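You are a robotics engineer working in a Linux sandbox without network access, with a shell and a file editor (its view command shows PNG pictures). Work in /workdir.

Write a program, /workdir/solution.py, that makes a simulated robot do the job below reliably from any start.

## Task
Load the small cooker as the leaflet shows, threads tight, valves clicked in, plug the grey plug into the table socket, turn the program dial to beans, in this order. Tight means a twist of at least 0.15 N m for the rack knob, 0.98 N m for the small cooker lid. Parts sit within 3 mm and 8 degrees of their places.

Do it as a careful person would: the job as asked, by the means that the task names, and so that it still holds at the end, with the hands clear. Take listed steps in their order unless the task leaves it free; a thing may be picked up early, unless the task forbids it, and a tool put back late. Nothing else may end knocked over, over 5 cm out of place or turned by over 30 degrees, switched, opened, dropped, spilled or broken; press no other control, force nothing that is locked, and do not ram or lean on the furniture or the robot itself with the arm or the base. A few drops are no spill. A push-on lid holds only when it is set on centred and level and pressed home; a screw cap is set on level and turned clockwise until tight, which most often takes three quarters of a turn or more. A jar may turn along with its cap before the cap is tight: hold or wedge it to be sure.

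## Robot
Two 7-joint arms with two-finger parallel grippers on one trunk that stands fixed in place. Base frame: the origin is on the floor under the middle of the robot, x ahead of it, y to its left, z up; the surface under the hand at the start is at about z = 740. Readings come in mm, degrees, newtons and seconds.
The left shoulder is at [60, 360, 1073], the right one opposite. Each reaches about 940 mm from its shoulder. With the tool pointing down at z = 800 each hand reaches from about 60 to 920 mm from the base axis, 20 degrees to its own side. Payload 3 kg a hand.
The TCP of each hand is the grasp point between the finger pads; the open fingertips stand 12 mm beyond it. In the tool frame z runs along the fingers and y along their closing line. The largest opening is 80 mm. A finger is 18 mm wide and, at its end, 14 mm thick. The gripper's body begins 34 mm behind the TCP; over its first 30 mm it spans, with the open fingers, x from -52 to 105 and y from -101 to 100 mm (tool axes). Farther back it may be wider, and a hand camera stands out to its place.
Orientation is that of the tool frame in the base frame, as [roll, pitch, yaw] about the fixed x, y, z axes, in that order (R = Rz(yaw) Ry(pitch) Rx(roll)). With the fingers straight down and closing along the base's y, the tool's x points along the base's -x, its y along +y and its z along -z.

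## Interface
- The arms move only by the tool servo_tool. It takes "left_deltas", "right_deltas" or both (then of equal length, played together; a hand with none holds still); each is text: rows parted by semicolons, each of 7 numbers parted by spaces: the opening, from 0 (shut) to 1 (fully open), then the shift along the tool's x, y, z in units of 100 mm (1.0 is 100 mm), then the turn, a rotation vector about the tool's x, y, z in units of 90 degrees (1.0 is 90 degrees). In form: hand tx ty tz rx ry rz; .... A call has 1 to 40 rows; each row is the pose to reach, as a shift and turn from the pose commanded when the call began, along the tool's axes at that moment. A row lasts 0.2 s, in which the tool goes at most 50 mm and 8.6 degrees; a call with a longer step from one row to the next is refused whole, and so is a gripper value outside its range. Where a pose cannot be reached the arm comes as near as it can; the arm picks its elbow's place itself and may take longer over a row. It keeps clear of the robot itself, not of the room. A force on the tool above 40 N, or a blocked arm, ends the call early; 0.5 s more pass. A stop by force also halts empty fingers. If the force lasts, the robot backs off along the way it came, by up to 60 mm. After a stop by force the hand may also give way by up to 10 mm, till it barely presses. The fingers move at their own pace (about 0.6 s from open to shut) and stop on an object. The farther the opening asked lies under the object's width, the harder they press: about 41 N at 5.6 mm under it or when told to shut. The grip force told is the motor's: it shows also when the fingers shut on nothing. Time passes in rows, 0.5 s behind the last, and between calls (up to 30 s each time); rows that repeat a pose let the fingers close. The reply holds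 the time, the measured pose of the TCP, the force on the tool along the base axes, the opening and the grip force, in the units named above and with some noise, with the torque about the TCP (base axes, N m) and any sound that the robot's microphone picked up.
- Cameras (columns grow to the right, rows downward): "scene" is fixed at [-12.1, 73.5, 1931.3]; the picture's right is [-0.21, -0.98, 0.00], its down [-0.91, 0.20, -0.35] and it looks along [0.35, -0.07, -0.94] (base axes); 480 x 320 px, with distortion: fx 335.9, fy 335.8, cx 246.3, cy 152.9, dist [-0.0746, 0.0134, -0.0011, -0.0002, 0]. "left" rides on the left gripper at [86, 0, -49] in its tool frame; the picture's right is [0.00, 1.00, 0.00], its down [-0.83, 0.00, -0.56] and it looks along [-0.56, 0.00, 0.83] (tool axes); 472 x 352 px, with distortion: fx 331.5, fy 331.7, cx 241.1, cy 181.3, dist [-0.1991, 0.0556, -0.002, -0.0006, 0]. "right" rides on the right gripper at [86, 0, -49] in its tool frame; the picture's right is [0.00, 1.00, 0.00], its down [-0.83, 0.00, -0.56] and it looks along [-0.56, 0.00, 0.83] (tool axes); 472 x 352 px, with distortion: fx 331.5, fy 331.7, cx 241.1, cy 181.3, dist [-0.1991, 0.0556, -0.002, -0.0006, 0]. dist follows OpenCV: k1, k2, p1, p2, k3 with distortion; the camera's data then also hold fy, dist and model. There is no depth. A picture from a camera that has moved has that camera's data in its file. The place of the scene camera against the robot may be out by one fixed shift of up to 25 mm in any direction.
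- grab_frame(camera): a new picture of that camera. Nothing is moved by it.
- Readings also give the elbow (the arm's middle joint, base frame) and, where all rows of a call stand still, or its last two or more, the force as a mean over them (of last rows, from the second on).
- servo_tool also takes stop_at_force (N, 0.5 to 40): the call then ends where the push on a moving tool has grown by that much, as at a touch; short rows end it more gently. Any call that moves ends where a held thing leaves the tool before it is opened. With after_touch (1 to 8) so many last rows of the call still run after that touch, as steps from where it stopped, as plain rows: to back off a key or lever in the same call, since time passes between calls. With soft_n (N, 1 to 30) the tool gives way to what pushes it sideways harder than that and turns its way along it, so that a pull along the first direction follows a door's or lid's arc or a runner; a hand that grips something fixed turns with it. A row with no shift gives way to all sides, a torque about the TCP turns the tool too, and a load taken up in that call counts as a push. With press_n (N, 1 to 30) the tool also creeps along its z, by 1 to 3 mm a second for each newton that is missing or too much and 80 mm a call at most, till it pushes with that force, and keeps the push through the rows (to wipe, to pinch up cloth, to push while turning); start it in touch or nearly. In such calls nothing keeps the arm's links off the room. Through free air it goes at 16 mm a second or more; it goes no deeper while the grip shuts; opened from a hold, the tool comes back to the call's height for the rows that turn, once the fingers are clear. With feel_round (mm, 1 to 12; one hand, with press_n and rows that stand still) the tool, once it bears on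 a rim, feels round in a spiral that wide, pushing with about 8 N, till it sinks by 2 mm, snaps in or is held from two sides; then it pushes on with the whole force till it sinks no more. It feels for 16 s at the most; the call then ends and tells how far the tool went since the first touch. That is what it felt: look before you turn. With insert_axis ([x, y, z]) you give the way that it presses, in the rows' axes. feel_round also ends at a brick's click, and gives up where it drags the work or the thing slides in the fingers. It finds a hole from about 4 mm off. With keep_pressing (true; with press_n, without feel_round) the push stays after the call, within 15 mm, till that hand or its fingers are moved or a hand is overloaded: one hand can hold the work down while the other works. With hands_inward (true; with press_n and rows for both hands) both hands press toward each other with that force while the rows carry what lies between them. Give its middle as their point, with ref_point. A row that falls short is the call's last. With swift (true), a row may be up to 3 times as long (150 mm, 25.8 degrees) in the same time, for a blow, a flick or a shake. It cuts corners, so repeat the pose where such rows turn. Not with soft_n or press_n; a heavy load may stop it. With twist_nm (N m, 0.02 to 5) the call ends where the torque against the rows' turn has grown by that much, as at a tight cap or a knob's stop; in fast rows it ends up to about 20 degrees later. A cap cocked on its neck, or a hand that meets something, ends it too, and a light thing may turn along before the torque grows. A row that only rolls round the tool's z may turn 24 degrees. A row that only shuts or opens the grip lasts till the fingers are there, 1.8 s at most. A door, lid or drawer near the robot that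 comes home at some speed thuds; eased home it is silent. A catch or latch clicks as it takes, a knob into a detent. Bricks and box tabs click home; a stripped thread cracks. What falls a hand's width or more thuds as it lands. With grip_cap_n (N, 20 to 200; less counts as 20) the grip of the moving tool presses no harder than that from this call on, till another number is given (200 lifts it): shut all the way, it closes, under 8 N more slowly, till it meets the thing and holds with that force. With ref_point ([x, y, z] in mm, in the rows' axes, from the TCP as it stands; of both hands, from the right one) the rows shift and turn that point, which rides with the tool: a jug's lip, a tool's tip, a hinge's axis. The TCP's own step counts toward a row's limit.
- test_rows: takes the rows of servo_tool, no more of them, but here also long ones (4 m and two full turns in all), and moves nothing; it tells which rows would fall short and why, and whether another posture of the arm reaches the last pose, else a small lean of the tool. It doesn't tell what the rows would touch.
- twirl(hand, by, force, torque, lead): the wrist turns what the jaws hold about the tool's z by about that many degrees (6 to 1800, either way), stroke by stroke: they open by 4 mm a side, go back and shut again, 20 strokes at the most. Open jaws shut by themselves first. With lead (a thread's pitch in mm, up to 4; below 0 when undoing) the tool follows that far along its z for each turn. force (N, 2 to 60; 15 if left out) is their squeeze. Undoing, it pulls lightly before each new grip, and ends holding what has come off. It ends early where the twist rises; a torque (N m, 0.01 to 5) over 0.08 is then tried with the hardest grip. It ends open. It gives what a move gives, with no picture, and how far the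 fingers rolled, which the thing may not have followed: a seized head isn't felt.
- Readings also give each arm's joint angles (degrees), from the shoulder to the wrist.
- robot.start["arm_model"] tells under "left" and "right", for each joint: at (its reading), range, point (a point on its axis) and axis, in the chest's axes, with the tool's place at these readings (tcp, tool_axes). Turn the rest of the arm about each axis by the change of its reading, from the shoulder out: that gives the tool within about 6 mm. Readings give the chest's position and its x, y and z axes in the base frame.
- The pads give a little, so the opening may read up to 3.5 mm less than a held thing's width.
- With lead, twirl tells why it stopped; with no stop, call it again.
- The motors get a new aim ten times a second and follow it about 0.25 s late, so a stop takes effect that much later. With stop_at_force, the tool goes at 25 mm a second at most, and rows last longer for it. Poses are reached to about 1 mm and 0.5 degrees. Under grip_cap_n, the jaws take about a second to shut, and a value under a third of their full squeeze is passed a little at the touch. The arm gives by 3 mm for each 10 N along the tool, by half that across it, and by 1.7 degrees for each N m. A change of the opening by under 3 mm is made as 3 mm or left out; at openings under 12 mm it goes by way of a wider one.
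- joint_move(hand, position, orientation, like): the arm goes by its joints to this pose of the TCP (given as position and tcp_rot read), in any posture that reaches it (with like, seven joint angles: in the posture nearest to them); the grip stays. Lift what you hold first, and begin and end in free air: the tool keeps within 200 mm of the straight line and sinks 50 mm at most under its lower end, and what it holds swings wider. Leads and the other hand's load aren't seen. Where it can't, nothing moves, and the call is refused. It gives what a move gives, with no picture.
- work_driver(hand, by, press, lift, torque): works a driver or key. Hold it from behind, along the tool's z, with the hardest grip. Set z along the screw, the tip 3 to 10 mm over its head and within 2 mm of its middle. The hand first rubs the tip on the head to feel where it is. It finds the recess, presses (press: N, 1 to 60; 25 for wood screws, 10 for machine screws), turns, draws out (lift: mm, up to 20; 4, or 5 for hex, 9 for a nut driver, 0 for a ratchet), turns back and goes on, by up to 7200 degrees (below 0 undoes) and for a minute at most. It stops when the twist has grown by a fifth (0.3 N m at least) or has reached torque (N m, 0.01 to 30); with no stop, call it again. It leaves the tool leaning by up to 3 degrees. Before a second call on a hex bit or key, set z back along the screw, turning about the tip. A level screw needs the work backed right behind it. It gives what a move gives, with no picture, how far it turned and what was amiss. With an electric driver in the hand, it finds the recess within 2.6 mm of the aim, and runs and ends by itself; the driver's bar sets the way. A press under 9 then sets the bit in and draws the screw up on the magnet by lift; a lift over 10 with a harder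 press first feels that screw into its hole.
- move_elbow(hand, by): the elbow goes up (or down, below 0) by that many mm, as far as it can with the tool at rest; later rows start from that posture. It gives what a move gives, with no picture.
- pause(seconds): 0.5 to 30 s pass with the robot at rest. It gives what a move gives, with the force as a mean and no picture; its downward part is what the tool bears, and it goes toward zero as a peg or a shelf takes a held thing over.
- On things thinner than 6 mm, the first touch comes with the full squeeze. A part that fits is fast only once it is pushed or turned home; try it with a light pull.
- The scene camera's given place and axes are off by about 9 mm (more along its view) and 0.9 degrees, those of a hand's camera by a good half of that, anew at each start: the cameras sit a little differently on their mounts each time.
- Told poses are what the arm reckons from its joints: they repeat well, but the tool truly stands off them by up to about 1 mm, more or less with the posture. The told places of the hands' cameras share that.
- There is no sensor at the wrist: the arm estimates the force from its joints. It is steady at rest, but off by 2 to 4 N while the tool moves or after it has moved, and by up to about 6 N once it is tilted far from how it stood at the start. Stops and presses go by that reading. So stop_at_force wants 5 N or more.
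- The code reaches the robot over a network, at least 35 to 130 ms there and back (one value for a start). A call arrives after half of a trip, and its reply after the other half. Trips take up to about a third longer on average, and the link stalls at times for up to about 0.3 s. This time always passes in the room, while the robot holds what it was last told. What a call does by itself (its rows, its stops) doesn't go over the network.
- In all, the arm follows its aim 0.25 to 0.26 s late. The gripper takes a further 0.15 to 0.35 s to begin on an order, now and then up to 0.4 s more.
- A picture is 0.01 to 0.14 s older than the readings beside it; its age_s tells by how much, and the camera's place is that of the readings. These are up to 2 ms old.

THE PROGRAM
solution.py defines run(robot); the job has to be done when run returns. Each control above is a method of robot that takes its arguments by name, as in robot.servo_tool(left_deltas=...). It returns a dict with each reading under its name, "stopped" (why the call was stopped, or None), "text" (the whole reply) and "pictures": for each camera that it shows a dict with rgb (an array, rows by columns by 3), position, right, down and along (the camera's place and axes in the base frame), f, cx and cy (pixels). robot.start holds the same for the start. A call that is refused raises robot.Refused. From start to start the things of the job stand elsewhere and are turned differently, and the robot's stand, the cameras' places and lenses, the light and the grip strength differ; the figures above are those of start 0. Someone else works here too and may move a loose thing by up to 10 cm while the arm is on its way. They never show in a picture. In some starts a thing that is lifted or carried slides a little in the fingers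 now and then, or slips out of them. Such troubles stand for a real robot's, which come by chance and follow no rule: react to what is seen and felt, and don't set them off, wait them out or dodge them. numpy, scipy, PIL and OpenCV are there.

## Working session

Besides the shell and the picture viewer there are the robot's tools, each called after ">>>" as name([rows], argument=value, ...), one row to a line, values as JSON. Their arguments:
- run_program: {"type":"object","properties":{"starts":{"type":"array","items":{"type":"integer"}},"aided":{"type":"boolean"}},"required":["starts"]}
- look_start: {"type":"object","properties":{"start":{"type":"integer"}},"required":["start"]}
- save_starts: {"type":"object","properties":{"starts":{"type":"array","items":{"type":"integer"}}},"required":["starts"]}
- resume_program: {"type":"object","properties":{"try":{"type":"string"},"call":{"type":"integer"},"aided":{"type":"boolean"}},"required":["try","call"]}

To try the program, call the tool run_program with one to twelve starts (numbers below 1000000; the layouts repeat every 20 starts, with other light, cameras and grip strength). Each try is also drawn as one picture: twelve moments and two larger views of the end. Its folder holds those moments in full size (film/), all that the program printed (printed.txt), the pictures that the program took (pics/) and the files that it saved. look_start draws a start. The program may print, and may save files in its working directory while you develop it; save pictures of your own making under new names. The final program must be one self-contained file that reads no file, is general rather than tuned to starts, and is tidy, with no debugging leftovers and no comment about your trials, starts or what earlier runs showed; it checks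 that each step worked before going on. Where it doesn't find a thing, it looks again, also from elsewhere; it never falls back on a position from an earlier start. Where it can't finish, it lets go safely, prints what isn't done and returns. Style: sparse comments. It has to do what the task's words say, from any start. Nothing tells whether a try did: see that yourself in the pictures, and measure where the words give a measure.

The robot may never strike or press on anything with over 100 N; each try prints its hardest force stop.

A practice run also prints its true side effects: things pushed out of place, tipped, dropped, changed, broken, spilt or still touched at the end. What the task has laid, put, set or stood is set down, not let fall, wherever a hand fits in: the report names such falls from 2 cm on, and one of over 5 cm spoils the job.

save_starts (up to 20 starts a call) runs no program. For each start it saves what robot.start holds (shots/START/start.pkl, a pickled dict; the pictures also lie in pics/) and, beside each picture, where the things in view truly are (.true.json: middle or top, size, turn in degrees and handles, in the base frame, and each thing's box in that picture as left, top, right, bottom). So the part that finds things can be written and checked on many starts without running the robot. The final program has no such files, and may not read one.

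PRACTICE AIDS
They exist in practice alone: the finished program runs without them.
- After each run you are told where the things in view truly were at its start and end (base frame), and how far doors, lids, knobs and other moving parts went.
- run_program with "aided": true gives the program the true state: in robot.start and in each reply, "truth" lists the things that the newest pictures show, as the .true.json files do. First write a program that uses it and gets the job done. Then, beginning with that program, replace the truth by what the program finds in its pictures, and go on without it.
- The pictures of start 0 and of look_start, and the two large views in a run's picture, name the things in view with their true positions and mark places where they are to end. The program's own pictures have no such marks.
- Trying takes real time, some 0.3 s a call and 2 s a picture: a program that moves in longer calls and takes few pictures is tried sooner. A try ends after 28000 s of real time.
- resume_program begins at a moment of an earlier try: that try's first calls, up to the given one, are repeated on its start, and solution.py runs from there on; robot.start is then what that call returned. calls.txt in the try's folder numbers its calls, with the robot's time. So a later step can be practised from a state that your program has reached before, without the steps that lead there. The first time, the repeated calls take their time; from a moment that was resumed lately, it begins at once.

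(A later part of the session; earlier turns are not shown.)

```bash
cd /workdir; cat src/a_geometry.py; cat dev/t65.py; cat dev/t61.py | head -70
```

```text
"""Loads the small cooker as its leaflet shows, plugs it in and sets its dial to beans.

Lengths are in mm and angles in degrees. A pose is a 4 x 4 matrix in the base frame. A part's own frame has
its origin in the middle of its foot and z pointing up when the part stands as it does in the cooker.
"""
import itertools

import cv2
import numpy as np
from scipy.spatial import ConvexHull
from scipy.spatial.transform import Rotation

TABLE = 740.0
CRUISE = TABLE + 160  # no loose thing on the table reaches this high


class Failed(Exception):
    """A step did not work."""


def vec(*values):
    return np.array(values, float)


UP, DOWN = vec(0, 0, 1), vec(0, 0, -1)


def norm(v):
    return np.linalg.norm(v, axis=-1)


def unit(v):
    return v / (norm(v)[..., None] + 1e-12)


def wrap(angle):
    return (angle + 180) % 360 - 180


def bearing(v):
    return np.degrees(np.arctan2(v[..., 1], v[..., 0]))


def shift(x=0.0, y=0.0, z=0.0):
    T = np.eye(4)
    T[:3, 3] = x, y, z
    return T


def turn(x=0.0, y=0.0, z=0.0):
    T = np.eye(4)
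    T[:3, :3] = Rotation.from_rotvec([x, y, z], degrees=True).as_matrix()
    return T


def inverse(T):
    return np.linalg.inv(T)


def place_of(T):
    return T[:3, 3].copy()


def rotvec_of(T):
    return Rotation.from_matrix(T[:3, :3]).as_rotvec(degrees=True)


def lean_of(T):
    return np.degrees(np.arccos(np.clip(T[2, 2], -1, 1)))


def lies(T):
    return 45 < lean_of(T) < 135


def carry(T, points):
    return points @ T[:3, :3].T + T[:3, 3]


def put_at(T, place):
    return shift(*(place - place_of(T))) @ T


def apart(A, B):
    """The distance between two poses, with 2 mm for each degree."""
    return norm(place_of(A) - place_of(B)) + 2 * norm(rotvec_of(inverse(A) @ B))


def about(frame, move, T):
    return frame @ move @ inverse(frame) @ T


def pointing(yaw=0.0, pitch=0.0):
    """Fingers down and the camera on the -x side, the fingers then swung towards +x by pitch, all turned by yaw."""
    return turn(z=yaw) @ turn(y=180 - pitch)


def heading_change(A, B):
    q = Rotation.from_matrix(B[:3, :3] @ A[:3, :3].T).as_quat()
    return wrap(2 * np.degrees(np.arctan2(q[2], q[3])))


def between(A, B, step, angle, spin=0):
    """Poses after A up to B in even steps; spin adds whole turns about the upright."""
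    yaw = heading_change(A, B)
    swing = rotvec_of(turn(z=-yaw) @ B @ inverse(A))
    yaw += 360 * spin
    way = place_of(B) - place_of(A)
    count = int(max(1, np.ceil(norm(way) / step), np.ceil(np.hypot(yaw, norm(swing)) / angle)))
    return [put_at(turn(z=yaw * f) @ turn(*swing * f) @ A, place_of(A) + way * f)
            for f in np.arange(1, count + 1) / count]


def crossing(start, way, half):
    """The fractions of way, between 0 and 1, at which a stretch enters and leaves the span from -half to half."""
    way = np.where(np.abs(way) < 1e-9, 1e-9, way)
    a, b = (-half - start) / way, (half - start) / way
    return np.maximum(np.minimum(a, b), 0), np.minimum(np.maximum(a, b), 1)


class Box:
    def __init__(self, x, y, z, frame=np.eye(4)):
        low, high = np.array([x, y, z], float).T
        self.frame, self.half = frame @ shift(*(low + high) / 2), (high - low) / 2
        self.radius = norm(self.half)

    def distance(self, local):
        d = np.abs(local) - self.half
        return norm(np.maximum(d, 0)) + np.minimum(d.max(-1), 0)

    def skin(self, pitch):
        axes = [np.linspace(-h, h, int(np.ceil(2 * h / pitch)) + 1) for h in self.half]
        grid = np.stack(np.meshgrid(*axes), -1).reshape(-1, 3)
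        return carry(self.frame, grid[self.distance(grid) > -1e-6])

    def hides(self, start, way):
        """Whether the stretches from start along way, in the solid's own frame, pass through it."""
        first, last = crossing(start, way, np.maximum(self.half - 2.5, .1))
        return first.max(-1) < last.min(-1)


class Tube:
    def __init__(self, outer, z, inner=None, frame=np.eye(4)):
        self.frame, self.outer, self.inner = frame @ shift(z=sum(z) / 2), outer, inner
        self.half = (z[1] - z[0]) / 2
        self.radius = np.hypot(outer, self.half)

    def distance(self, local):
        r = np.hypot(local[..., 0], local[..., 1])
        across = r - self.outer if self.inner is None else np.maximum(r - self.outer, self.inner - r)
        along = np.abs(local[..., 2]) - self.half
        return np.hypot(np.maximum(across, 0), np.maximum(along, 0)) + np.minimum(np.maximum(across, along), 0)

    def skin(self, pitch):
        a = np.linspace(0, 2 * np.pi, max(8, int(2 * np.pi * self.outer / pitch)), endpoint=False)
        heights = np.linspace(-self.half, self.half, int(np.ceil(2 * self.half / pitch)) + 1)
        return carry(self.frame, np.vstack([np.c_[self.outer * np.cos(a), self.outer * np.sin(a), 0 * a + z]
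                                            for z in heights]))

    def hides(self, start, way):
        first, last = crossing(start[:, 2], way[:, 2], self.half - 1.5)
        start, way = start[:, :2], way[:, :2]
        closest = np.clip(-(start * way).sum(1) / ((way * way).sum(1) + 1e-9), first, last)
        least, *ends = (norm(start + way * t[:, None]) for t in (closest, first, last))
        return (first < last) & (least < self.outer - 2.5) & (np.maximum(*ends) > (self.inner or -3) + 2.5)


def both(half):
    return -half, half


# Places on the cooker (panel towards -x), on the lid (handle along x) and on the socket (face towards -x).
RIM = 185.0
CUP_HOLDER = turn(z=-62) @ shift(133.9, -.2, 134) @ turn(z=90)
SPOON_HOLDER = turn(z=118) @ shift(134.2, .3, 129.6)
DIAL = shift(-118.5, 0, 87)
FLOAT_SEAT = shift(-40.8, 55.5, 56.5)
STEAM_PIN = shift(35.3, 57, 59.8)
LID_HANDLE = shift(0, -11.8, 81.5)
LEAFLET = shift(-99, 0, 160) @ turn(y=36)

SHAPES = {
    'robot': [Tube(80, (0, 420), None, shift(60, y, TABLE)) for y in both(360)],
    'cooker': [Tube(115, (0, RIM), 93), Tube(100, (0, 60)), Box((-121, -100), both(54), (40, 162)),
               Box((110, 139), both(29), (166, 183), turn(z=65)), Box((110, 139), both(29), (166, 183), turn(z=-115)),
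               Box((-25, 6), both(29), (-45, 0), SPOON_HOLDER), Box(both(24), (-16, 25), (-28, 0), CUP_HOLDER)],
    'dial': [Tube(19, (0, 23), None, turn(y=-90))],
    'leaflet': [Box((-97, 100), both(230), (145, 159)), Box((-88, 100), both(223), (0, 145)),
                Box((100, 200), both(900), (0, 900)),
                Box((0, 90), both(213), (0, 332), LEAFLET)],
    'socket': [Box((0, 10), both(43), (4, 89)), Box((10, 54), both(46), (0, 93))],
    'block': [Box(both(18), both(18), (0, 16))],
    'pot': [Tube(93, (0, 140), 90), Tube(100, (137, 140), 90)],
    'rack': [Tube(71, (0, 17)), Tube(6, (0, 100)), Tube(3, (100, 112))],
    'bean pan': [Tube(82, (0, 42), 79), Tube(82, (0, 26)), Tube(13, (0, 42))],
    'rice pan': [Tube(82, (0, 42), 79), Tube(82, (0, 26)), Tube(13, (0, 42))],
    'knob': [Tube(15, (0, 22))],
    'lid': [Tube(115, (0, 28)), Tube(103, (0, 40)), Tube(88, (0, 47)), Box(both(72), both(11), (-40, 11), LID_HANDLE),
            Tube(11, (-12, 0), None, FLOAT_SEAT), Tube(4, (-15, 0), None, STEAM_PIN)],
    'steam valve': [Tube(13.5, (0, 24))],
    'float valve': [Tube(3.5, (0, 10)), Tube(7, (10, 24))],
    'drip cup': [Box(both(20), both(12), (0, 42))],
    'spoon': [Box(both(2), both(25), (0, 66)), Box(both(7), both(9), (66, 170))],
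    'plug': [Box((-27, 0), both(13.5), (0, 24)), Box((0, 21), both(7), (2, 19)), Box((-42, -27), both(6), (6, 18))],
}

HAND = np.vstack([solid.skin(pitch) for solid, pitch in [
    (Box(both(18), both(93), (-40, -34)), 12), (Box(both(22), both(101), (-70, -43)), 14),
    (Box(both(31), both(101), (-100, -80)), 20), (Box(both(30), both(90), (-145, -107)), 22),
    (Box((72, 104), both(14), (-84, -49)), 14), (Box((30, 88), both(15), (-100, -72)), 20),
    (Box((-52, -27), both(15), (-82, -47)), 13), (Tube(46, (-280, -107)), 25)]])
FINGER = np.vstack([Box(both(9), (0, 14), (-8, 12)).skin(7), Box(both(10), (3, 20), (-18, -12)).skin(9),
                    Box(both(11), (5, 26), (-34, -22)).skin(11)])


def finger_points(gap):
    finger = FINGER + vec(0, gap / 2, 0)
    return np.vstack([finger, finger * vec(1, -1, 1)])


def hand_points(gap):
    return np.vstack([HAND, finger_points(gap)])


def part_points(name):
    return np.vstack([solid.skin(max(6, solid.radius / 6)) for solid in SHAPES[name]])


def hidden(solids, points, eye):
    result, sight = np.zeros(len(points), bool), eye - points
    rays = unit(sight)
    for T, solid in solids:
        frame = T @ solid.frame
        towards = eye - frame[:3, 3]
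        if len(points) and towards @ towards - (rays @ towards).max() ** 2 < solid.radius ** 2:
            result |= solid.hides((points - frame[:3, 3]) @ frame[:3, :3], sight @ frame[:3, :3])
    return result


class World(dict):
    """The poses of the things found so far, by name."""

    def room(self, points, skip=(), floor=0.0, far=60.0):
        """The least distance, up to far, from each set of points to the things and to the table less floor."""
        least = np.minimum(points[..., 2].min(-1) - TABLE + floor, far)
        low, high = points.min(-2), points.max(-2)
        for name, T in self.items():
            for solid in SHAPES[name] if name not in skip else ():
                frame = T @ solid.frame
                middle = frame[:3, 3]
                near = norm(np.clip(middle, low, high) - middle) - solid.radius < least
                if near.any():
                    local = (points[near] - middle) @ frame[:3, :3]
                    least[near] = np.minimum(least[near], solid.distance(local).min(-1))
        return least

    def without(self, *names):
        return World({name: T for name, T in self.items() if name not in names})

    def hides(self, points, eye):
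        """Which of the points cannot be seen from eye for the things in the way."""
        return hidden([(T, solid) for name, T in self.items() for solid in SHAPES[name]], points, eye)

    def room_at(self, poses, points, skip=(), floor=0.0):
        poses = np.array(poses)
        chunks = np.array_split(poses, len(poses) // 200 + 1)
        return np.concatenate([self.room(points @ c[:, :3, :3].transpose(0, 2, 1) + c[:, None, :3, 3], skip, floor)
                               for c in chunks])
exec(open('/workdir/dev/offline.py').read())
import re
w, arms = layout(0)
def skeleton(arm, q):
    tcp, R, pts, ax = arm.chain.forward(np.array([q], float)); p = pts[0]; z = R[0][:, 2]
    return dict(base=(p[1] - UP * 330, p[1]), upper=(p[1], p[3]), fore=(p[3], p[5]), wrist=(p[5], tcp[0] - z * 317), hand=(tcp[0] - z * 317, tcp[0] - z * 60)), p, ax[0], tcp[0]
def dist(a, b):
    f = np.linspace(0, 1, 15)[:, None]; return norm((a[0] + (a[1] - a[0]) * f)[:, None] - (b[0] + (b[1] - b[0]) * f)).min()
def closest(qa, qb):
    A, B = skeleton(arms[0], qa)[0], skeleton(arms[1], qb)[0]
    return sorted((round(dist(A[i], B[j])), i, j) for i in A for j in B)[:3]
if __name__ == '__main__':
    print(skeleton(arms[0], [-51,-26,14,133,6,73,-6]))
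    def pose(p, r): T = shift(*p); T[:3, :3] = Rotation.from_euler('xyz', r, degrees=True).as_matrix(); return T
    q = np.array([[72,44,0,51,-60,128,-66.]])
    for z in range(1190, 920, -40):
        q = arms[1].chain.solve(pose((421,152,z), (179.6,-70.2,-61.4)), q, 10)[0]; print(z, closest([-51,-26,14,133,6,73,-6], q[0]), skeleton(arms[1], q[0])[1][5])
    q = np.array([[67,28,5,67,-30,78,76.]])
    for x, z in [(380,1190),(293,1190),(293,1100),(293,1050),(293,1000),(293,950),(293,900),(293,862)]:
        q = arms[0].chain.solve(pose((x,-301,z), (180,28,180)), q, 10)[0]; print(z, closest(q[0], [-40,-26,4,133,2,73,-2]), skeleton(arms[0], q[0])[1][5])
    out = []
    for f in sorted(glob.glob('/workdir/runs/02[2-9]*/log.txt')):
        last = {}; best = None
        for l in open(f, errors='ignore'):
            m = re.match(r'#(\d+) t\d+ \S+ ([lr]) .* q(\[.*?\])', l)
            if m:
                last[m.group(2)] = eval(m.group(3))
                if len(last) == 2:
                    p = [arms[i].chain.forward(np.array([last[s]], float))[2][0][5] for i, s in enumerate('lr')]
                    if p[0][1] < -60 or p[1][1] > 60:
                        c = closest(last['l'], last['r'])[0]
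                        if best is None or c < best[0]: best = c, m.group(1), m.group(2)
        if best: out.append((best, f.split('/')[-2]))
    for o in sorted(out)[:14]: print(o)
"""Monte Carlo: a part is moved by 50-100 mm; is there still a way to take it?"""
exec(open('/workdir/dev/offline.py').read())
DEV['log'] = open('/dev/null', 'w'); print_ = print
import re, builtins
SV = {}
for f in sorted(glob.glob('/workdir/runs/02[5-9]_start*/survey.pkl')): SV[int(re.search(r'start(\d+)', f).group(1)) % 20] = f
ORDER = list(GRIPS)
def setup(n, name):
    job = Job(Fake(n)); w, job.sight.outline = pickle.load(open(SV[n], 'rb')); job.world.update(w)
    for k in ORDER[:ORDER.index(name)]:
        job.world[k] = job.seat(k); job.done.append(k)
    return job
class Moved(Exception): pass
def verdict(job, name):
    def move_aside(name, plan): raise Moved
    job.move_aside = move_aside
    goal = job.seat(name) if name != 'plug' else job.world['socket'] @ shift(-3, 0, 34.8)
    goal = {'pot': raised(goal, 17), 'bean pan': raised(goal, 44), 'lid': goal @ turn(z=36)}.get(name, goal)
    errand = Errand(name, spins(name, goal), GRIPS[name], {'pot': 146, 'rack': 175}.get(name, 50), 66 * (name == 'lid'))
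    plan = make_plan(job.world, job.arms, errand)
    if plan: return 'direct %.0f' % plan.cost
    try:
        job.make_room(errand, plan)
    except Moved: return 'room'
    try: job.plucking(name); return 'pluck'
    except Failed: return 'NONE'
if __name__ == '__main__':
    rng = np.random.default_rng(int(sys.argv[1])); t0 = time.time()
    while time.time() - t0 < float(sys.argv[2]):
        n = int(rng.integers(20)); name = ORDER[rng.integers(10)]; job = setup(n, name); w = job.world
        if name not in w: continue
        for _ in range(50):
            a, d = rng.uniform(0, 360), rng.uniform(50, 100); T = shift(*carry(turn(z=a), vec(d, 0, 0))) @ about(shift(*middle_of(name, w[name])), turn(z=rng.uniform(-30, 30)), w[name])
            pts = carry(T, part_points(name))
            if w.room(pts[None], [name, 'robot'], floor=100)[0] > 8 and inland(job.sight.outline, pts).min() > 5: break
        else: continue
        w[name] = T; print(n, name, (middle_of(name, T) - place_of(w['cooker']))[:2].round(), 'room %.0f' % w.room(pts[None], [name], floor=100)[0], verdict(job, name), T.round(4).tolist(), flush=True)
```

```bash
cd /workdir; ls runs | tail -15; ls runs/040*; cat runs/040*/printed.txt | head -40; grep -n "other arm" runs/040*/log.txt | head -10; cat dev/hooks.py; cat dev/tail.py; cat dev/mkresume.py
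```

```text
035_start1210
036_start1210
037_start1210
038_start1210
039_start1220
039_start1221
039_start1222
039_start1223
039_start1224
039_start1225
039_start1226
039_start1227
039_start1228
039_start1229
040_start1220
005_float.pkl
012_float.pkl
015_float.pkl
018_float.pkl
022_float.pkl
030_float.pkl
034_float.pkl
037_float.pkl
040_float.pkl
057_float.pkl
060_float.pkl
063_float.pkl
066_float.pkl
070_float.pkl
073_float.pkl
076_float.pkl
088_float.pkl
091_float.pkl
094_float.pkl
098_float.pkl
101_float.pkl
104_float.pkl
107_float.pkl
123_float.pkl
126_float.pkl
129_float.pkl
136_float.pkl
142_drip.pkl
155_drip.pkl
162_spoon.pkl
198_spoon.pkl
203_spoon.pkl
208_spoon.pkl
214_spoon.pkl
226_spoon.pkl
277_spoon.pkl
289_spoon.pkl
292_spoon.pkl
304_spoon.pkl
307_spoon.pkl
319_spoon.pkl
322_spoon.pkl
334_spoon.pkl
337_spoon.pkl
349_spoon.pkl
352_spoon.pkl
364_spoon.pkl
367_spoon.pkl
379_spoon.pkl
382_spoon.pkl
394_spoon.pkl
397_spoon.pkl
409_spoon.pkl
412_spoon.pkl
418_spoon.pkl
425_spoon.pkl
437_spoon.pkl
440_spoon.pkl
452_spoon.pkl
455_spoon.pkl
467_spoon.pkl
470_spoon.pkl
483_spoon.pkl
488_spoon.pkl
495_spoon.pkl
498_spoon.pkl
501_spoon.pkl
504_spoon.pkl
507_spoon.pkl
519_spoon.pkl
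522_spoon.pkl
534_spoon.pkl
537_spoon.pkl
549_spoon.pkl
552_spoon.pkl
564_spoon.pkl
567_spoon.pkl
579_spoon.pkl
582_spoon.pkl
594_spoon.pkl
597_spoon.pkl
609_spoon.pkl
613_spoon.pkl
625_spoon.pkl
628_spoon.pkl
640_spoon.pkl
643_spoon.pkl
655_spoon.pkl
658_spoon.pkl
670_spoon.pkl
673_spoon.pkl
685_spoon.pkl
688_spoon.pkl
693_spoon.pkl
700_spoon.pkl
712_spoon.pkl
715_spoon.pkl
727_spoon.pkl
730_spoon.pkl
742_spoon.pkl
745_spoon.pkl
757_spoon.pkl
760_spoon.pkl
772_spoon.pkl
775_spoon.pkl
787_spoon.pkl
790_spoon.pkl
802_spoon.pkl
805_spoon.pkl
817_spoon.pkl
820_spoon.pkl
832_spoon.pkl
835_spoon.pkl
847_spoon.pkl
850_spoon.pkl
862_spoon.pkl
865_spoon.pkl
877_spoon.pkl
calls.txt
film
film.png
log.txt
pics
printed.txt
solution.py
retry float valve resumed
Trying again, as resumed.
retry spoon there is no way to carry the spoon
Trying again, as there is no way to carry the spoon.
retry spoon the spoon could not be picked up
Trying again, as the spoon could not be picked up.
retry spoon the spoon slipped in the hand
Trying again, as the spoon slipped in the hand.
retry spoon the spoon could not be picked up
Trying again, as the spoon could not be picked up.
retry spoon the spoon could not be picked up
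Stopped, as the spoon could not be picked up. Not done: spoon, plug, dial.
175:#167 test r (row 29: the arm would meet the other arm; short by 30.0 mm and 0.0 degrees; another posture of the arm reaches the last pose)
176:#168 test r (row 31: the arm would meet the other arm; short by 30.0 mm and 0.0 degrees; another posture of the arm reaches the last pose)
177:#169 test r (row 32: the arm would meet the other arm; short by 27.0 mm and 0.0 degrees; another posture of the arm reaches the last pose)
180:#173 test r (row 5: the arm would meet the other arm; short by 30.0 mm and 0.0 degrees; another posture of the arm reaches the last pose)
181:#174 test r (row 5: the arm would meet the other arm; short by 24.0 mm and 0.0 degrees; another posture of the arm reaches the last pose)
182:#175 test r (row 5: the arm would meet the other arm; short by 30.0 mm and 0.0 degrees; another posture of the arm reaches the last pose)
183:#176 test r (row 5: the arm would meet the other arm; short by 30.0 mm and 0.0 degrees; another posture of the arm reaches the last pose)
185:#178 test r (row 9: the arm would meet the other arm; short by 30.0 mm and 0.0 degrees; another posture of the arm reaches the last pose)
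186:#179 test r (row 10: the arm would meet the other arm; short by 30.0 mm and 0.0 degrees; another posture of the arm reaches the last pose)
187:#180 test r (row 7: the arm would meet the other arm; short by 4.0 mm and 0.0 degrees; another posture of the arm reaches the last pose)


# ---------------- dev hooks (logging only: the truth is written to the log and never used)
import pickle, time, traceback
np.set_printoptions(precision=1, suppress=True, linewidth=200)
NAMES = {'small cooker': 'cooker', 'small inner pot': 'pot', 'pan rack': 'rack', 'rack knob': 'knob', 'small cooker lid': 'lid', 'rice spoon': 'spoon', 'grey plug': 'plug', 'table socket': 'socket', 'pin block': 'block', 'program dial': 'dial'}
TRUTH = {}; LOG = []; NCALL = [0]; DEV = {'step': 'start', 'fresh': set()}
def note_truth(reply):
    for t in reply.get('truth') or []: TRUTH[NAMES.get(t['name'], t['name'])] = t
def true_pose(name):
    t = TRUTH[name]; c = vec(*t['centre']); yaw = t.get('yaw', 0); foot = shift(c[0], c[1], t.get('foot_top_z', [0])[0])
    lying = turn(y=-90)
    if name == 'cooker': return shift(2, 2) @ foot @ turn(z=yaw + 90)
    if name == 'dial': return shift(c[0] + 7, c[1], 827) @ turn(x=t.get('now', 0) - 120)
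    if name in ('leaflet', 'block'): return shift(c[0], c[1], TABLE)
    if name == 'socket': return shift(c[0] - 11.5, c[1], TABLE)
    if name == 'plug': return foot @ turn(z=yaw + 90) @ shift(7.5)
    if name == 'spoon' and t['tilt'] > 60: return shift(*c) @ turn(z=yaw + 90) @ lying @ shift(z=-85)
    if name == 'float valve' and t['tilt'] > 60: return shift(*c) @ turn(z=yaw + 180) @ lying @ shift(z=-12)
    return foot @ turn(z=yaw)
def say(*a):
    print(*a, file=DEV['log'], flush=True)
def versus(name, T):
    if name not in DEV['fresh'] or T is None or name == 'leaflet': return 'at %s yaw %.0f' % (place_of(T), bearing(T[:3, 0])) if T is not None else ''
    t = TRUTH[name]; R = true_pose(name); m = vec(0, 0, {'float valve': 12, 'spoon': 85}.get(name, 0))
    axis = 2 if lean_of(T) > 45 else 0
    return 'at %s err %s yaw %.1f/%.0f tilt %.1f/%s' % (place_of(T), carry(T, m) - carry(R, m), bearing(T[:3, axis]), bearing(R[:3, axis]), lean_of(T), t.get('tilt'))
_call = Link.call
def call(self, control, **a):
    NCALL[0] += 1; side = a.get('hand') or a.get('camera') or ('left' if 'left_deltas' in a else 'right')
    try: r = _call(self, control, **a)
    except Failed as e: say('#%d' % NCALL[0], side[0], e); raise
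    if control == 'grab_frame':
        note_truth(r); DEV['fresh'] = {NAMES.get(t['name'], t['name']) for t in r.get('truth') or []}; DEV['shot'] = r
    elif control == 'test_rows':
        if 'short' in r['text']: say('#%d test' % NCALL[0], side[0], r['text'][r['text'].find('('):][:150])
    else:
        extra = [l for l in r['text'].split('\n') if l and not l.startswith(('left', 'right', 'chest', 'time_s'))]
        say('#%d t%.0f %s %s %s p%s r%s F%s M%s gap %s q%s %s' % (NCALL[0], r['time_s'], control[:6], side[0], {k: v for k, v in a.items() if not k.endswith('deltas') and k not in ('hand', 'position', 'orientation', 'like', 'insert_axis')} or '', r[side + '_position'], r[side + '_tcp_rot'], r[side + '_contact_force'], r[side + '_moment'], r[side + '_finger_gap'], np.round(r[side + '_joint angles']).astype(int).tolist(), ' | '.join(extra)))
    return r
Link.call = call
def hook(cls, name):
    def deco(f):
        old = getattr(cls, name); setattr(cls, name, lambda self, *a, **k: f(old, self, *a, **k))
    return deco
@hook(Sight, 'look')
def _(old, s, arm):
    p = old(s, arm); r = DEV['shot']; p.file = name = '%03d_%s' % (NCALL[0], DEV['step'][:5].strip())
    pickle.dump(dict(pic=r['pictures'][arm.side], pose=arm.pose, gap=arm.gap, truth=r.get('truth'), side=arm.side, world=dict(s.world), error=s.cameras[arm].error.copy(), load=arm.load, in_hand=arm.in_hand), open(name + '.pkl', 'wb'))
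    say('   look', name, arm.side[0]); return p
@hook(Sight, 'survey')
def _(old, s):
    t = time.time(); c = time.process_time(); old(s); DEV['fresh'] = set(TRUTH)
    say('SURVEY real %.0f cpu %.0f' % (time.time() - t, time.process_time() - c), [c.error for c in s.cameras.values()], 'missing', [k for k in HABITS if k not in s.world])
    for k in HABITS:
        if k in s.world: say('   ', k, versus(k, s.world[k]))
    pickle.dump((dict(s.world), s.outline), open('survey.pkl', 'wb'))
@hook(Sight, 'refit')
def _(old, s, pictures, name, T, *a):
    r = old(s, pictures, name, T, *a); F = s.world[name] if r else T
    say('   REFIT', name, r, 'rate %.2f share %.2f moved %s' % (agreement(pictures, name, F, s.world), max([p.features(name, F, s.world)[2] for p in pictures] + [0]), place_of(F) - place_of(T)), versus(name, F)); return r
_locate = locate
def locate(pictures, name, *a, **k):
    r = _locate(pictures, name, *a, **k); say('   LOCATE', name, '%.2f' % r[0], versus(name, r[1]) if DEV['step'] != 'survey' else ''); return r
@hook(Sight, 'search')
def _(old, s, name, near=None):
    say('SEARCH', name, near); old(s, name, near)
@hook(Sight, 'dial_angle')
def _(old, s, p):
    a = old(s, p); say('   DIAL %.1f rate %.2f' % (a, agreement([p], 'dial', s.world['dial'], s.world)), TRUTH.get('dial', {}).get('now')); return a
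@hook(Handler, 'take')
def _(old, s, name, p):
    say('PLAN', name, p.arm.side, '%.1f' % p.cost, place_of(p.take), place_of(p.leave), round(180 - lean_of(p.take))); r = old(s, name, p)
    if not r: say('TAKE FAILED')
    return r
_init = Failed.__init__
def _finit(s, *a):
    _init(s, *a)
    if 'log' in DEV: say('FAILURE', *a); print('retry', DEV['step'], *a)
Failed.__init__ = _finit
@hook(Sight, 'gauge')
def _(old, s, arm, name):
    r = old(s, arm, name); names = sorted({'pot', name}); c = place_of(s.world['cooker']); t = place_of(true_pose('cooker')) if TRUTH else c
    say('   GAUGE', r, *['%s %s true %s' % (n, (place_of(s.world[n]) - c)[:2], (place_of(true_pose(n)) - t)[:2] if n in TRUTH else '') for n in names]); return r
@hook(Job, 'attempt')
def _(old, s, name, step):
    DEV['step'] = name; say('STEP', name, 'real %.0f cpu %.0f' % (time.time() - DEV['t0'], time.process_time())); old(s, name, step)
def run(robot):
    DEV['log'] = open('log.txt', 'w'); DEV['t0'] = time.time()
    try: Job(robot).run()
    except Exception: say(traceback.format_exc()); raise
    say('END real %.0f cpu %.0f' % (time.time() - DEV['t0'], time.process_time()))
_uneven = unevenness
def unevenness(picture, name, T):
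    u = _uneven(picture, name, T); say('   UNEVEN %.2f' % u); return u
@hook(Sight, 'study')
def _(old, s, name, guess):
    r = old(s, name, guess); t = TRUTH.get(name, {})
    say('STUDY', name, r, *(['mid', middle_of(name, s.world[name]), 'lean %.0f axis %.0f' % (lean_of(s.world[name]), bearing(s.world[name][:3, 2]))] if r else []), 'true', t.get('centre'), t.get('yaw'), t.get('tilt')); return r
@hook(Sight, 'sight_spoon')
def _(old, s, arm, goal):
    r = old(s, arm, goal); t = TRUTH.get('spoon')
    say('   SPOON', r, 'lean %.1f' % rotvec_of(inverse(goal) @ s.world['spoon'])[1], carry(inverse(goal), middle_of('spoon', s.world['spoon'])), 'true', *([carry(inverse(goal), vec(*t['centre'])), t['tilt']] if t else [])); return r
_propped = propped
def propped(*a):
    r = _propped(*a); say('   PROPPED %.2f lean %.0f' % (r[0], lean_of(r[1]))); return r
@hook(Handler, 'plucking')
def _(old, s, name):
    say('PLUCK', name); return old(s, name)
@hook(Sight, 'search_cooker')
def _(old, s, name, seat, h):
    r = old(s, name, seat, h); t = TRUTH.get(name, {})
    say('ONCOOKER', name, r, *(['mid', middle_of(name, s.world[name]), 'lean %.0f axis %.0f' % (lean_of(s.world[name]), bearing(s.world[name][:3, 2]))] if r else []), 'true', t.get('centre'), t.get('yaw'), t.get('tilt')); return r

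def restore(job):
    job.world.update({k: np.array(v) for k, v in {'robot': [[1.0, 0.0, 0.0, 0.0], [0.0, 1.0, 0.0, 0.0], [0.0, 0.0, 1.0, 0.0], [0.0, 0.0, 0.0, 1.0]], 'cooker': [[0.9999984270436116, -0.001773671418950178, 0.0, 490.15920373464814], [0.0017736714189501776, 0.9999984270436115, 0.0, 25.93269096641189], [0.0, 0.0, 1.0, 740.0], [0.0, 0.0, 0.0, 1.0]], 'dial': [[0.9999984270436116, -0.001773671418950178, 0.0, 371.6593901299802], [0.0017736714189501776, 0.9999984270436115, 0.0, 25.722510903266294], [0.0, 0.0, 1.0, 827.0], [0.0, 0.0, 0.0, 1.0]], 'leaflet': [[0.9999855015374086, 0.005384859791772497, 0.0, 782.9380568164056], [-0.005384859791772497, 0.9999855015374086, 0.0, 24.4560426468394], [0.0, 0.0, 0.9999999999999999, 740.0], [0.0, 0.0, 0.0, 1.0]], 'pot': [[0.9996939361422799, 0.02473932174405108, 0.0, 576.8083014082056], [-0.02473932174405108, 0.9996939361422799, 0.0, 296.0536691981696], [0.0, 0.0, 1.0, 740.0], [0.0, 0.0, 0.0, 1.0]], 'lid': [[0.5733231704784039, 0.8193293246263014, 0.0, 345.3452825971471], [-0.8193293246263014, 0.573323170478404, 0.0, -289.17655263875287], [0.0, 0.0, 1.0, 740.0], [0.0, 0.0, 0.0, 1.0]], 'bean pan': [[0.9999933609541676, 0.0036439055404849604, 0.0, 579.5616201572634], [-0.003643905540484968, 0.9999933609541676, 0.0, 516.0034561124351], [0.0, 0.0, 0.9999999999999999, 740.0], [0.0, 0.0, 0.0, 1.0]], 'rice pan': [[0.9980741638205788, -0.06203195558623525, 0.0, 304.27057725240786], [0.062031955586235255, 0.9980741638205788, 0.0, 501.0706634140487], [0.0, 0.0, 1.0, 740.0], [0.0, 0.0, 0.0, 1.0]], 'rack': [[0.8892453821583776, -0.4574304868611201, 0.0, 324.58848081803785], [0.45743048686112003, 0.8892453821583776, 0.0, 283.61210517693485], [0.0, 0.0, 1.0, 740.0], [0.0, 0.0, 0.0, 1.0]], 'socket': [[0.9999998164776528, -0.0006058421086908037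, 0.0, 681.7641555150974], [0.0006058421086908029, 0.999999816477653, 0.0, -394.1406964863551], [0.0, 0.0, 1.0, 740.0], [0.0, 0.0, 0.0, 1.0]], 'spoon': [[2.1987042069836642e-16, 0.13959739980780472, -0.9902083447269572, 514.2480216612071], [-3.099684948888564e-17, 0.9902083447269571, 0.13959739980780472, -508.64855451599993], [1.0000000000000002, 0.0, 2.2204460492503136e-16, 746.7], [0.0, 0.0, 0.0, 1.0]], 'block': [[0.9999988494594663, -0.001516931028026619, 0.0, 271.0537807325692], [0.0015169310280266188, 0.9999988494594662, 0.0, -9.358569341681456], [0.0, 0.0, 0.9999999999999999, 740.0], [0.0, 0.0, 0.0, 1.0]], 'plug': [[0.9999576679819837, -0.009201208835424649, 0.0, 595.844887351899], [0.009201208835424647, 0.9999576679819837, 0.0, -393.99962483451384], [0.0, 0.0, 0.9999999999999999, 740.0], [0.0, 0.0, 0.0, 1.0]], 'knob': [[0.9909149565532935, 0.1344899582830794, 0.0, 299.79704078279394], [-0.1344899582830794, 0.9909149565532936, 0.0, 42.60648734615568], [0.0, 0.0, 1.0, 740.0], [0.0, 0.0, 0.0, 1.0]], 'drip cup': [[-0.44680358906735124, -0.894632076775997, 0.0, 307.0151773863448], [0.8946320767759971, -0.44680358906735124, 0.0, 118.85704960445838], [0.0, 0.0, 0.9999999999999999, 740.0], [0.0, 0.0, 0.0, 1.0]], 'steam valve': [[0.9462333052213533, 0.3234849796974712, 0.0, 243.59299694156965], [-0.3234849796974712, 0.9462333052213533, 0.0, 110.81785796402609], [0.0, 0.0, 1.0, 740.0], [0.0, 0.0, 0.0, 1.0]], 'float valve': [[1.6552357665435802e-16, -0.6665594030084724, -0.7454519181415985, 438.8784811985318], [1.48005919300081e-16, 0.7454519181415985, -0.6665594030084725, 241.70007444116118], [0.9999999999999998, 0.0, 2.2204460492503126e-16, 746.5], [0.0, 0.0, 0.0, 1.0]]}.items()}); job.sight.outline = np.array([[0.9998405993454448, -0.017854296416882943, -886.0730225770667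], [-1.0, 0.0, 180.0], [-0.9958932064677039, -0.09053574604251853, 135.44147607960775], [0.0, -1.0, -572.0], [-0.04993761694389223, 0.9987523388778445, -602.2476603433402], [-0.6689647316224497, 0.7432941462471664, -233.39436192161028], [0.8944271909999159, 0.4472135954999579, -1053.6352309979009], [0.0, 1.0, -628.0], [0.05547001962252291, 0.9984603532054125, -667.1933960197056], [1.0, -0.0, -884.0], [0.9999274284261899, 0.012047318414773371, -883.2130076238655]])
    for arm, e in zip(job.arms, [[0.8784807225573943, -2.0749225430936304, 9.570921118852509, 0.110797807028592, -0.2506018677345933, 0.020003216078614123], [-4.304544530893249, -1.7833364827964133, -6.323109352983687, 0.012048852575934105, -0.2971963209101706, -0.15605847905194264]]):
        c = job.sight.cameras[arm]; c.error = np.array(e); c.offset = nudge(c.error)
    names = list(job.steps()); step = 'float valve'
    for name in names[:names.index(step)]:
        job.done.append(name)
        if name in SEATS: job.world[name] = job.seat(name)
    steps = {k: v for k, v in job.steps().items() if k not in job.done}
    if True:
        job.last_seen[step] = middle_of(step, job.seat(step)); job.world.pop(step, None); first = [1]; old = steps[step]
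        def once():
            if first: first.pop(); raise Failed('resumed')
            old()
        steps[step] = once
    job.steps = lambda: steps; job.sight.survey = lambda: None
def run(robot):
    DEV['log'] = open('log.txt', 'w'); DEV['t0'] = time.time()
    try: job = Job(robot); restore(job); job.run()
    except Exception: say(traceback.format_exc()); raise
"""Writes dev/tail.py: goes on with a clean run's job from the given step (after its offline survey by t60)."""
import pickle, sys, numpy as np
run, step = sys.argv[1:3]; retry = len(sys.argv) > 3
w, o, e = pickle.load(open('/workdir/tmp/sv_%s.pkl' % run, 'rb'))
open('/workdir/dev/tail.py', 'w').write('''
def restore(job):
    job.world.update({k: np.array(v) for k, v in %r.items()}); job.sight.outline = np.array(%r)
    for arm, e in zip(job.arms, %r):
        c = job.sight.cameras[arm]; c.error = np.array(e); c.offset = nudge(c.error)
    names = list(job.steps()); step = %r
    for name in names[:names.index(step)]:
        job.done.append(name)
        if name in SEATS: job.world[name] = job.seat(name)
    steps = {k: v for k, v in job.steps().items() if k not in job.done}
    if %r:
        job.last_seen[step] = middle_of(step, job.seat(step)); job.world.pop(step, None); first = [1]; old = steps[step]
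        def once():
            if first: first.pop(); raise Failed('resumed')
            old()
        steps[step] = once
    job.steps = lambda: steps; job.sight.survey = lambda: None
def run(robot):
    DEV['log'] = open('log.txt', 'w'); DEV['t0'] = time.time()
    try: job = Job(robot); restore(job); job.run()
    except Exception: say(traceback.format_exc()); raise
''' % ({k: v.tolist() for k, v in w.items()}, o.tolist(), [e['left'].tolist(), e['right'].tolist()], step, retry))
```

```bash
cd /workdir; cat src/c_watch.py
```

```text
MOUNT = shift(86, 0, -49) @ turn(y=-34) @ turn(z=90)


def viewing(eye, yaw, slant):
    """The tool's pose that has the camera at eye, looking slant degrees ahead of straight down."""
    T = pointing(yaw, slant - 34)
    return shift(*(eye - place_of(T @ MOUNT))) @ T


def watching(target, distance, yaw, slant):
    return viewing(target - distance * pointing(yaw, slant)[:3, 2], yaw, slant)


def wide_views(s):
    return [viewing(vec(440, 130 * s, 1270), -40 * s, 5), viewing(vec(400, 130 * s, 1250), 10 * s, 30),
            viewing(vec(400, 460 * s, 1250), -10 * s, 33), viewing(vec(440, 460 * s, 1270), 0, 0)]


def middle_of(name, T):
    return carry(T, MODELS[name].middle)


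def foot_of(name, T):
    """The place under the part's middle, as high as its lowest point."""
    return vec(*middle_of(name, T)[:2], carry(T, part_points(name))[:, 2].min())


def on_table(name, T):
    return foot_of(name, T)[2] < TABLE + 30


def tipped(name, T, rotvec):
    """T turned about the part's middle and set back on what it rested on."""
    other = turn(*rotvec) @ T
    return shift(*foot_of(name, T) - foot_of(name, other)) @ other


def look_alikes(name, T):
    """The poses in which the part has the same outline as in T."""
    if name == 'drip cup':
        poses = [tipped(name, T, a * T[:3, 1]) for a in (0, 90, 180, 270)]
        return [T @ turn(z=180 * (T[2, 0] < -.7)) for T in poses]
    return [T, tipped(name, T, 180 * T[:3, int(abs(T[2, 1]) > .7)])]


def propped(pictures, name, T, world):
    """The best rate and pose for a part near T that may lean on something."""
    tilts = [vec(x, y, 0) for x, y in itertools.product((0, -20, 20), repeat=2)]
    if name in SIDES:
        poses = [tipped(name, other, tilt) for other in look_alikes(name, T) for tilt in tilts]
    else:
        poses = [about(shift(*middle_of(name, T)), turn(*tilt * k), T) for tilt in tilts for k in (1, 2)]
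    poses = [fitted(pictures, name, T, world, (14, 10, 7, 4, 2), TUMBLED, shift(*middle_of(name, T))) for T in poses]
    return max(((agreement(pictures, name, T, world), T) for T in poses), key=lambda pair: pair[0])


def mouth_of(name, T):
    """The frame on the part's open end, with z pointing out of it."""
    return T @ (shift(z=43) if name == 'drip cup' else turn(x=180))


def unevenness(picture, name, mouth):
    """How far the light over that end departs from an even slope, as it does in an opening."""
    grid = np.vstack([ring(radius, 1, 16) for radius in np.linspace(0, 1, 9)])
    points = carry(mouth, grid * vec(*MODELS[name].points[:, :2].max(0) - 4, 0))
    light = np.log(picture.read(picture.image, picture.project(points)[0]).sum(1) + 1)
    return np.ptp(np.percentile(light - grid @ np.linalg.lstsq(grid, light, rcond=None)[0], (2, 98)))


class Sight:
    """Finds the things with the hands' cameras and keeps the world up to date."""

    def __init__(self, link, arms, world):
        self.link, self.arms, self.world = link, arms, world
        self.cameras = {arm: Camera() for arm in arms}
        self.outline = None

    def look(self, arm):
        shot = self.link.call('grab_frame', camera=arm.side)['pictures'][arm.side]
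        return Picture(shot, self.cameras[arm], arm.pose, arm.gap)

    def tour(self, arm, poses):
        """Pictures from those of the poses that the hand gets to."""
        arm.partner.park()
        arm.opening = 80
        return [self.look(arm) for T in poses if arm.travel(T)]

    def arm_for(self, place):
        return self.arms[int(place[1] < 0)]

    def inspect(self, target, distance, count=2, yaws=range(0, 360, 30), slants=(10, 35), arm=None):
        """Pictures of a place from different sides."""
        arm = arm or self.arm_for(target)
        poses = np.array([watching(target, distance, yaw, slant) for yaw in yaws for slant in slants])
        eyes = (poses @ MOUNT)[:, :3, 3]
        costs = arm.chain.best_postures(poses[:, None], self.world)[1] + [arm.off(T) / 60 for T in poses]
        costs += 1000 * (self.world.room_at(poses, hand_points(80)) < 20)
        costs += [40 * self.world.hides((target + unit(eye - target) * 40)[None], eye)[0] for eye in eyes]
        chosen = distinct([(-cost, T @ MOUNT) for cost, T in zip(costs, poses) if cost < 1000], count, distance / 2)
        return self.tour(arm, [T @ inverse(MOUNT) for _, T in chosen])

    def survey(self):
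        """Looks over the table with both hands, works out the cameras' errors on the cooker and finds the things."""
        left, right = self.arms
        pictures = self.tour(left, wide_views(1)) + self.tour(right, wide_views(-1)[::-1])
        cooker = locate(pictures, 'cooker', self.world, table_outline(pictures))[1]
        if cooker is None:
            raise Failed('the cooker was not found')
        self.world['cooker'], place = cooker, place_of(cooker)
        for arm in (right, left):
            pictures += self.tour(arm, [watching(place + vec(-90, 0, 100), 390, 25 * arm.sign, 33),
                                        watching(place + vec(-40, 0, 130), 380, -75 * arm.sign, 30),
                                        watching(place + vec(0, 0, 150), 370, 180, 0)])
        self.place_cooker(calibrate(pictures, self.world.pop('cooker')))
        if agreement(pictures, 'cooker', self.world['cooker'], self.world) < HABITS['cooker'].sure:
            del self.world['cooker'], self.world['dial']
            raise Failed('the cooker was not found')
        self.outline = table_outline(pictures)
        if not self.find(pictures, 'leaflet', place_of(self.world['cooker'] @ shift(220))):
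            raise Failed('the stand behind the cooker was not found')
        found = ['cooker'] + [name for name in list(HABITS)[2:] if self.find(pictures, name)]
        unknowns = [Unknown(name, self.world[name], SETTLED) for name in found]
        adjust(list(itertools.product(pictures, unknowns)), self.world, (3, 2), list(self.cameras.values()))
        self.world.update({u.name: u.pose for u in unknowns})
        self.place_cooker(self.world['cooker'])

    def place_cooker(self, T):
        self.world.update(cooker=T, dial=T @ DIAL)

    def find(self, pictures, name, near=None):
        rate, T = locate(pictures, name, self.world, self.outline, near)
        if rate > HABITS[name].sure:
            self.world[name] = T
        return rate > HABITS[name].sure

    def refit(self, pictures, name, T, freedom=FLAT):
        """Corrects the pose of a thing that should be at T or close by; tells whether it is there."""
        sure = HABITS[name].sure
        settled = fitted(pictures, name, T, self.world, (5, 3, 2), np.minimum(freedom, (1.5, 1.5, 1.5, 0, 0, 3)))
        rated = [(agreement(pictures, name, settled, self.world) + .08, settled)]
        for picture in pictures:
            if picture.features(name, T, self.world)[2] > GLIMPSE:
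                other = snapped(picture, name, T, self.world, 10, freedom)
                other = fitted(pictures, name, other, self.world, (3, 2), freedom)
                rated.append((agreement(pictures, name, other, self.world), other))
        rate, T = max(rated, key=lambda pair: pair[0])
        if rate > sure:
            self.world[name] = T
        return rate > sure

    def follow_up(self, pictures, name):
        """Finds a thing where it was last seen or, if it has been moved, nearby; forgets it otherwise."""
        T = self.world[name]
        if not self.refit(pictures, name, T) and not self.find(pictures, name, middle_of(name, T)):
            del self.world[name]
        return name in self.world

    def review(self, place, names):
        """Looks at a place anew and follows up those of the things that should be near it."""
        pictures = self.inspect(vec(*place[:2], TABLE + 20), 400)
        for name in names:
            if name in self.world and norm(place_of(self.world[name]) - place) < 200:
                self.follow_up(pictures, name)
        for name in names:
            if name not in self.world:
                self.find(pictures, name, place)

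    def search(self, name, near=None):
        """Looks for a thing round the place near, then all over the table and last behind the cooker."""
        cooker = place_of(self.world['cooker'])
        rounds = [lambda: self.inspect(vec(*near[:2], TABLE + 20), 400)] if near is not None else []
        for arm in sorted(self.arms, key=lambda arm: near is not None and arm is not self.arm_for(near)):
            rounds.append(lambda arm=arm: self.tour(arm, wide_views(arm.sign)))
        for x, y in [(-160, 0), (-150, 250), (-150, -250), (110, 150), (110, -150)]:
            rounds.append(lambda x=x, y=y: self.inspect(cooker + vec(x, y, 20), 380))
        for take_pictures in rounds:
            rate, guess = locate(take_pictures(), name, self.world, self.outline, None, 0, FALLEN.get(name, ()))
            if rate > .7 * HABITS[name].sure and self.study(name, guess):
                return
        raise Failed('the %s was not found' % name)

    def search_cooker(self, name, seat, heights):
        """Looks for a part on the cooker, in its seat or at one of the heights; tells whether it is there."""
        top, world = place_of(self.world['cooker'] @ shift(z=RIM)), self.world
        pictures = self.inspect((top + middle_of(name, seat)) / 2, 330, 3, slants=(5, 25))
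        guesses = [locate(pictures, name, world, self.outline, top, height, FALLEN.get(name, ()))[1]
                   for height in heights]
        guesses += [raised(seat, 20), raised(seat, 45)]
        rate, T = max((propped(pictures, name, T, world) for T in guesses if T is not None), key=lambda pair: pair[0])
        seated = self.refit(pictures, name, respun(pictures, name, seat, world), AFLOAT)
        if rate > (agreement(pictures, name, world[name], world) if seated else HABITS[name].sure) + .1:
            world[name] = T
            self.find_mouth(name)
        return name in world

    def study(self, name, guess):
        """Makes out from close by whether the thing is where it seems to be, and how it rests."""
        self.world[name], place = guess, middle_of(name, guess)
        for distance in (190, 250, 330):
            pictures = self.inspect(place, distance + MODELS[name].size, 2 + (name in SIDES), slants=(20, 40))
            if pictures:
                break
        del self.world[name]
        rate, T = locate(pictures, name, self.world, self.outline, place, 0, FALLEN.get(name, ()))
        if name in SIDES and rate < .75:
            leaning = propped(pictures, name, guess if T is None else T, self.world)
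            if leaning[0] > max(rate, HABITS[name].sure) + .15:
                rate, T = leaning
        if rate > HABITS[name].sure:
            self.world[name] = T
            self.find_mouth(name)
        return name in self.world

    def find_mouth(self, name):
        """Tells the poses with the same outline apart by looking for the part's open end."""
        if name not in ('knob', 'steam valve', 'drip cup'):
            return
        place, unseen, closed = middle_of(name, self.world[name]), [], []
        for T in sorted(look_alikes(name, self.world[name]), key=lambda T: mouth_of(name, T)[:3, 2] @ vec(1, 0, -2)):
            outward = mouth_of(name, T)[:3, 2]
            views = (bearing(-outward) + vec(0, 30, -30), (42, 52)) if lies(T) else (range(0, 360, 30), (15, 25))
            pictures = self.inspect(place, 180, 1, *views) if outward[2] > -.5 else []
            if not pictures:
                unseen.append(T)
            elif unevenness(pictures[0], name, mouth_of(name, fitted(pictures, name, T, self.world, (3, 2)))) > .15:
                self.world[name] = T
                return
            else:
                closed.append(T)
        self.world[name] = (unseen + closed)[0]

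    def sight_spoon(self, arm, goal):
        """Makes out from the side how the spoon leans in its slot; tells whether it is there."""
        yaws, slot = bearing(goal[:3, 0]) + vec(-105, -90, -75, 75, 90, 105), goal @ shift(z=22)
        pictures = self.inspect(middle_of('spoon', goal), 280, 1, yaws, (25, 35), arm)
        poses = [fitted(pictures, 'spoon', about(slot, turn(y=a), goal), self.world, (6, 3, 2),
                        (1.5, 1.5, 1.5, 2, 2, 2), slot) for a in (0, -4, 4)]
        rates = [agreement(pictures, 'spoon', T, self.world) for T in poses]
        self.world['spoon'] = poses[np.argmax(rates)]
        return max(rates) > .4

    def gauge(self, arm, name):
        """Measures from straight above how the part and the pot stand in the cooker; tells whether it was seen."""
        cooker = self.world['cooker']
        pictures = self.inspect(place_of(cooker) + UP * RIM, 290, 1, slants=(0,), arm=arm)
        bias = place_of(fitted(pictures, 'cooker', cooker, self.world, (4, 2), SETTLED)) - place_of(cooker)
        seen = [part for part in {'pot', name} if self.refit(pictures, part, self.world[part])]
        self.world.update({part: shift(*-bias) @ self.world[part] for part in seen})
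        return name in seen

    def dial_angle(self, picture):
        """The dial's angle from the upright, clockwise as one faces it."""
        pivot, world = self.world['cooker'] @ DIAL, self.world.without('dial')
        poses = [snapped(picture, 'dial', pivot @ turn(x=a), world, 4, (2, 2, 2, 0, 0, 0)) for a in range(-126, 100, 9)]
        poses = [fitted([picture], 'dial', T, world, (5, 3, 2), (2, 2, 2, 6, 0, 0), put_at(pivot, place_of(T)))
                 for T in sorted(poses, key=lambda T: -agreement([picture], 'dial', T, world, .7))[:4]]
        rates = np.array([agreement([picture], 'dial', T, world) for T in poses])
        if rates.max() < .4:
            raise Failed('the dial could not be read')
        self.world['dial'] = poses[np.argmax(rates >= .85 * rates.max())]
        return rotvec_of(inverse(pivot) @ self.world['dial'])[0]
```

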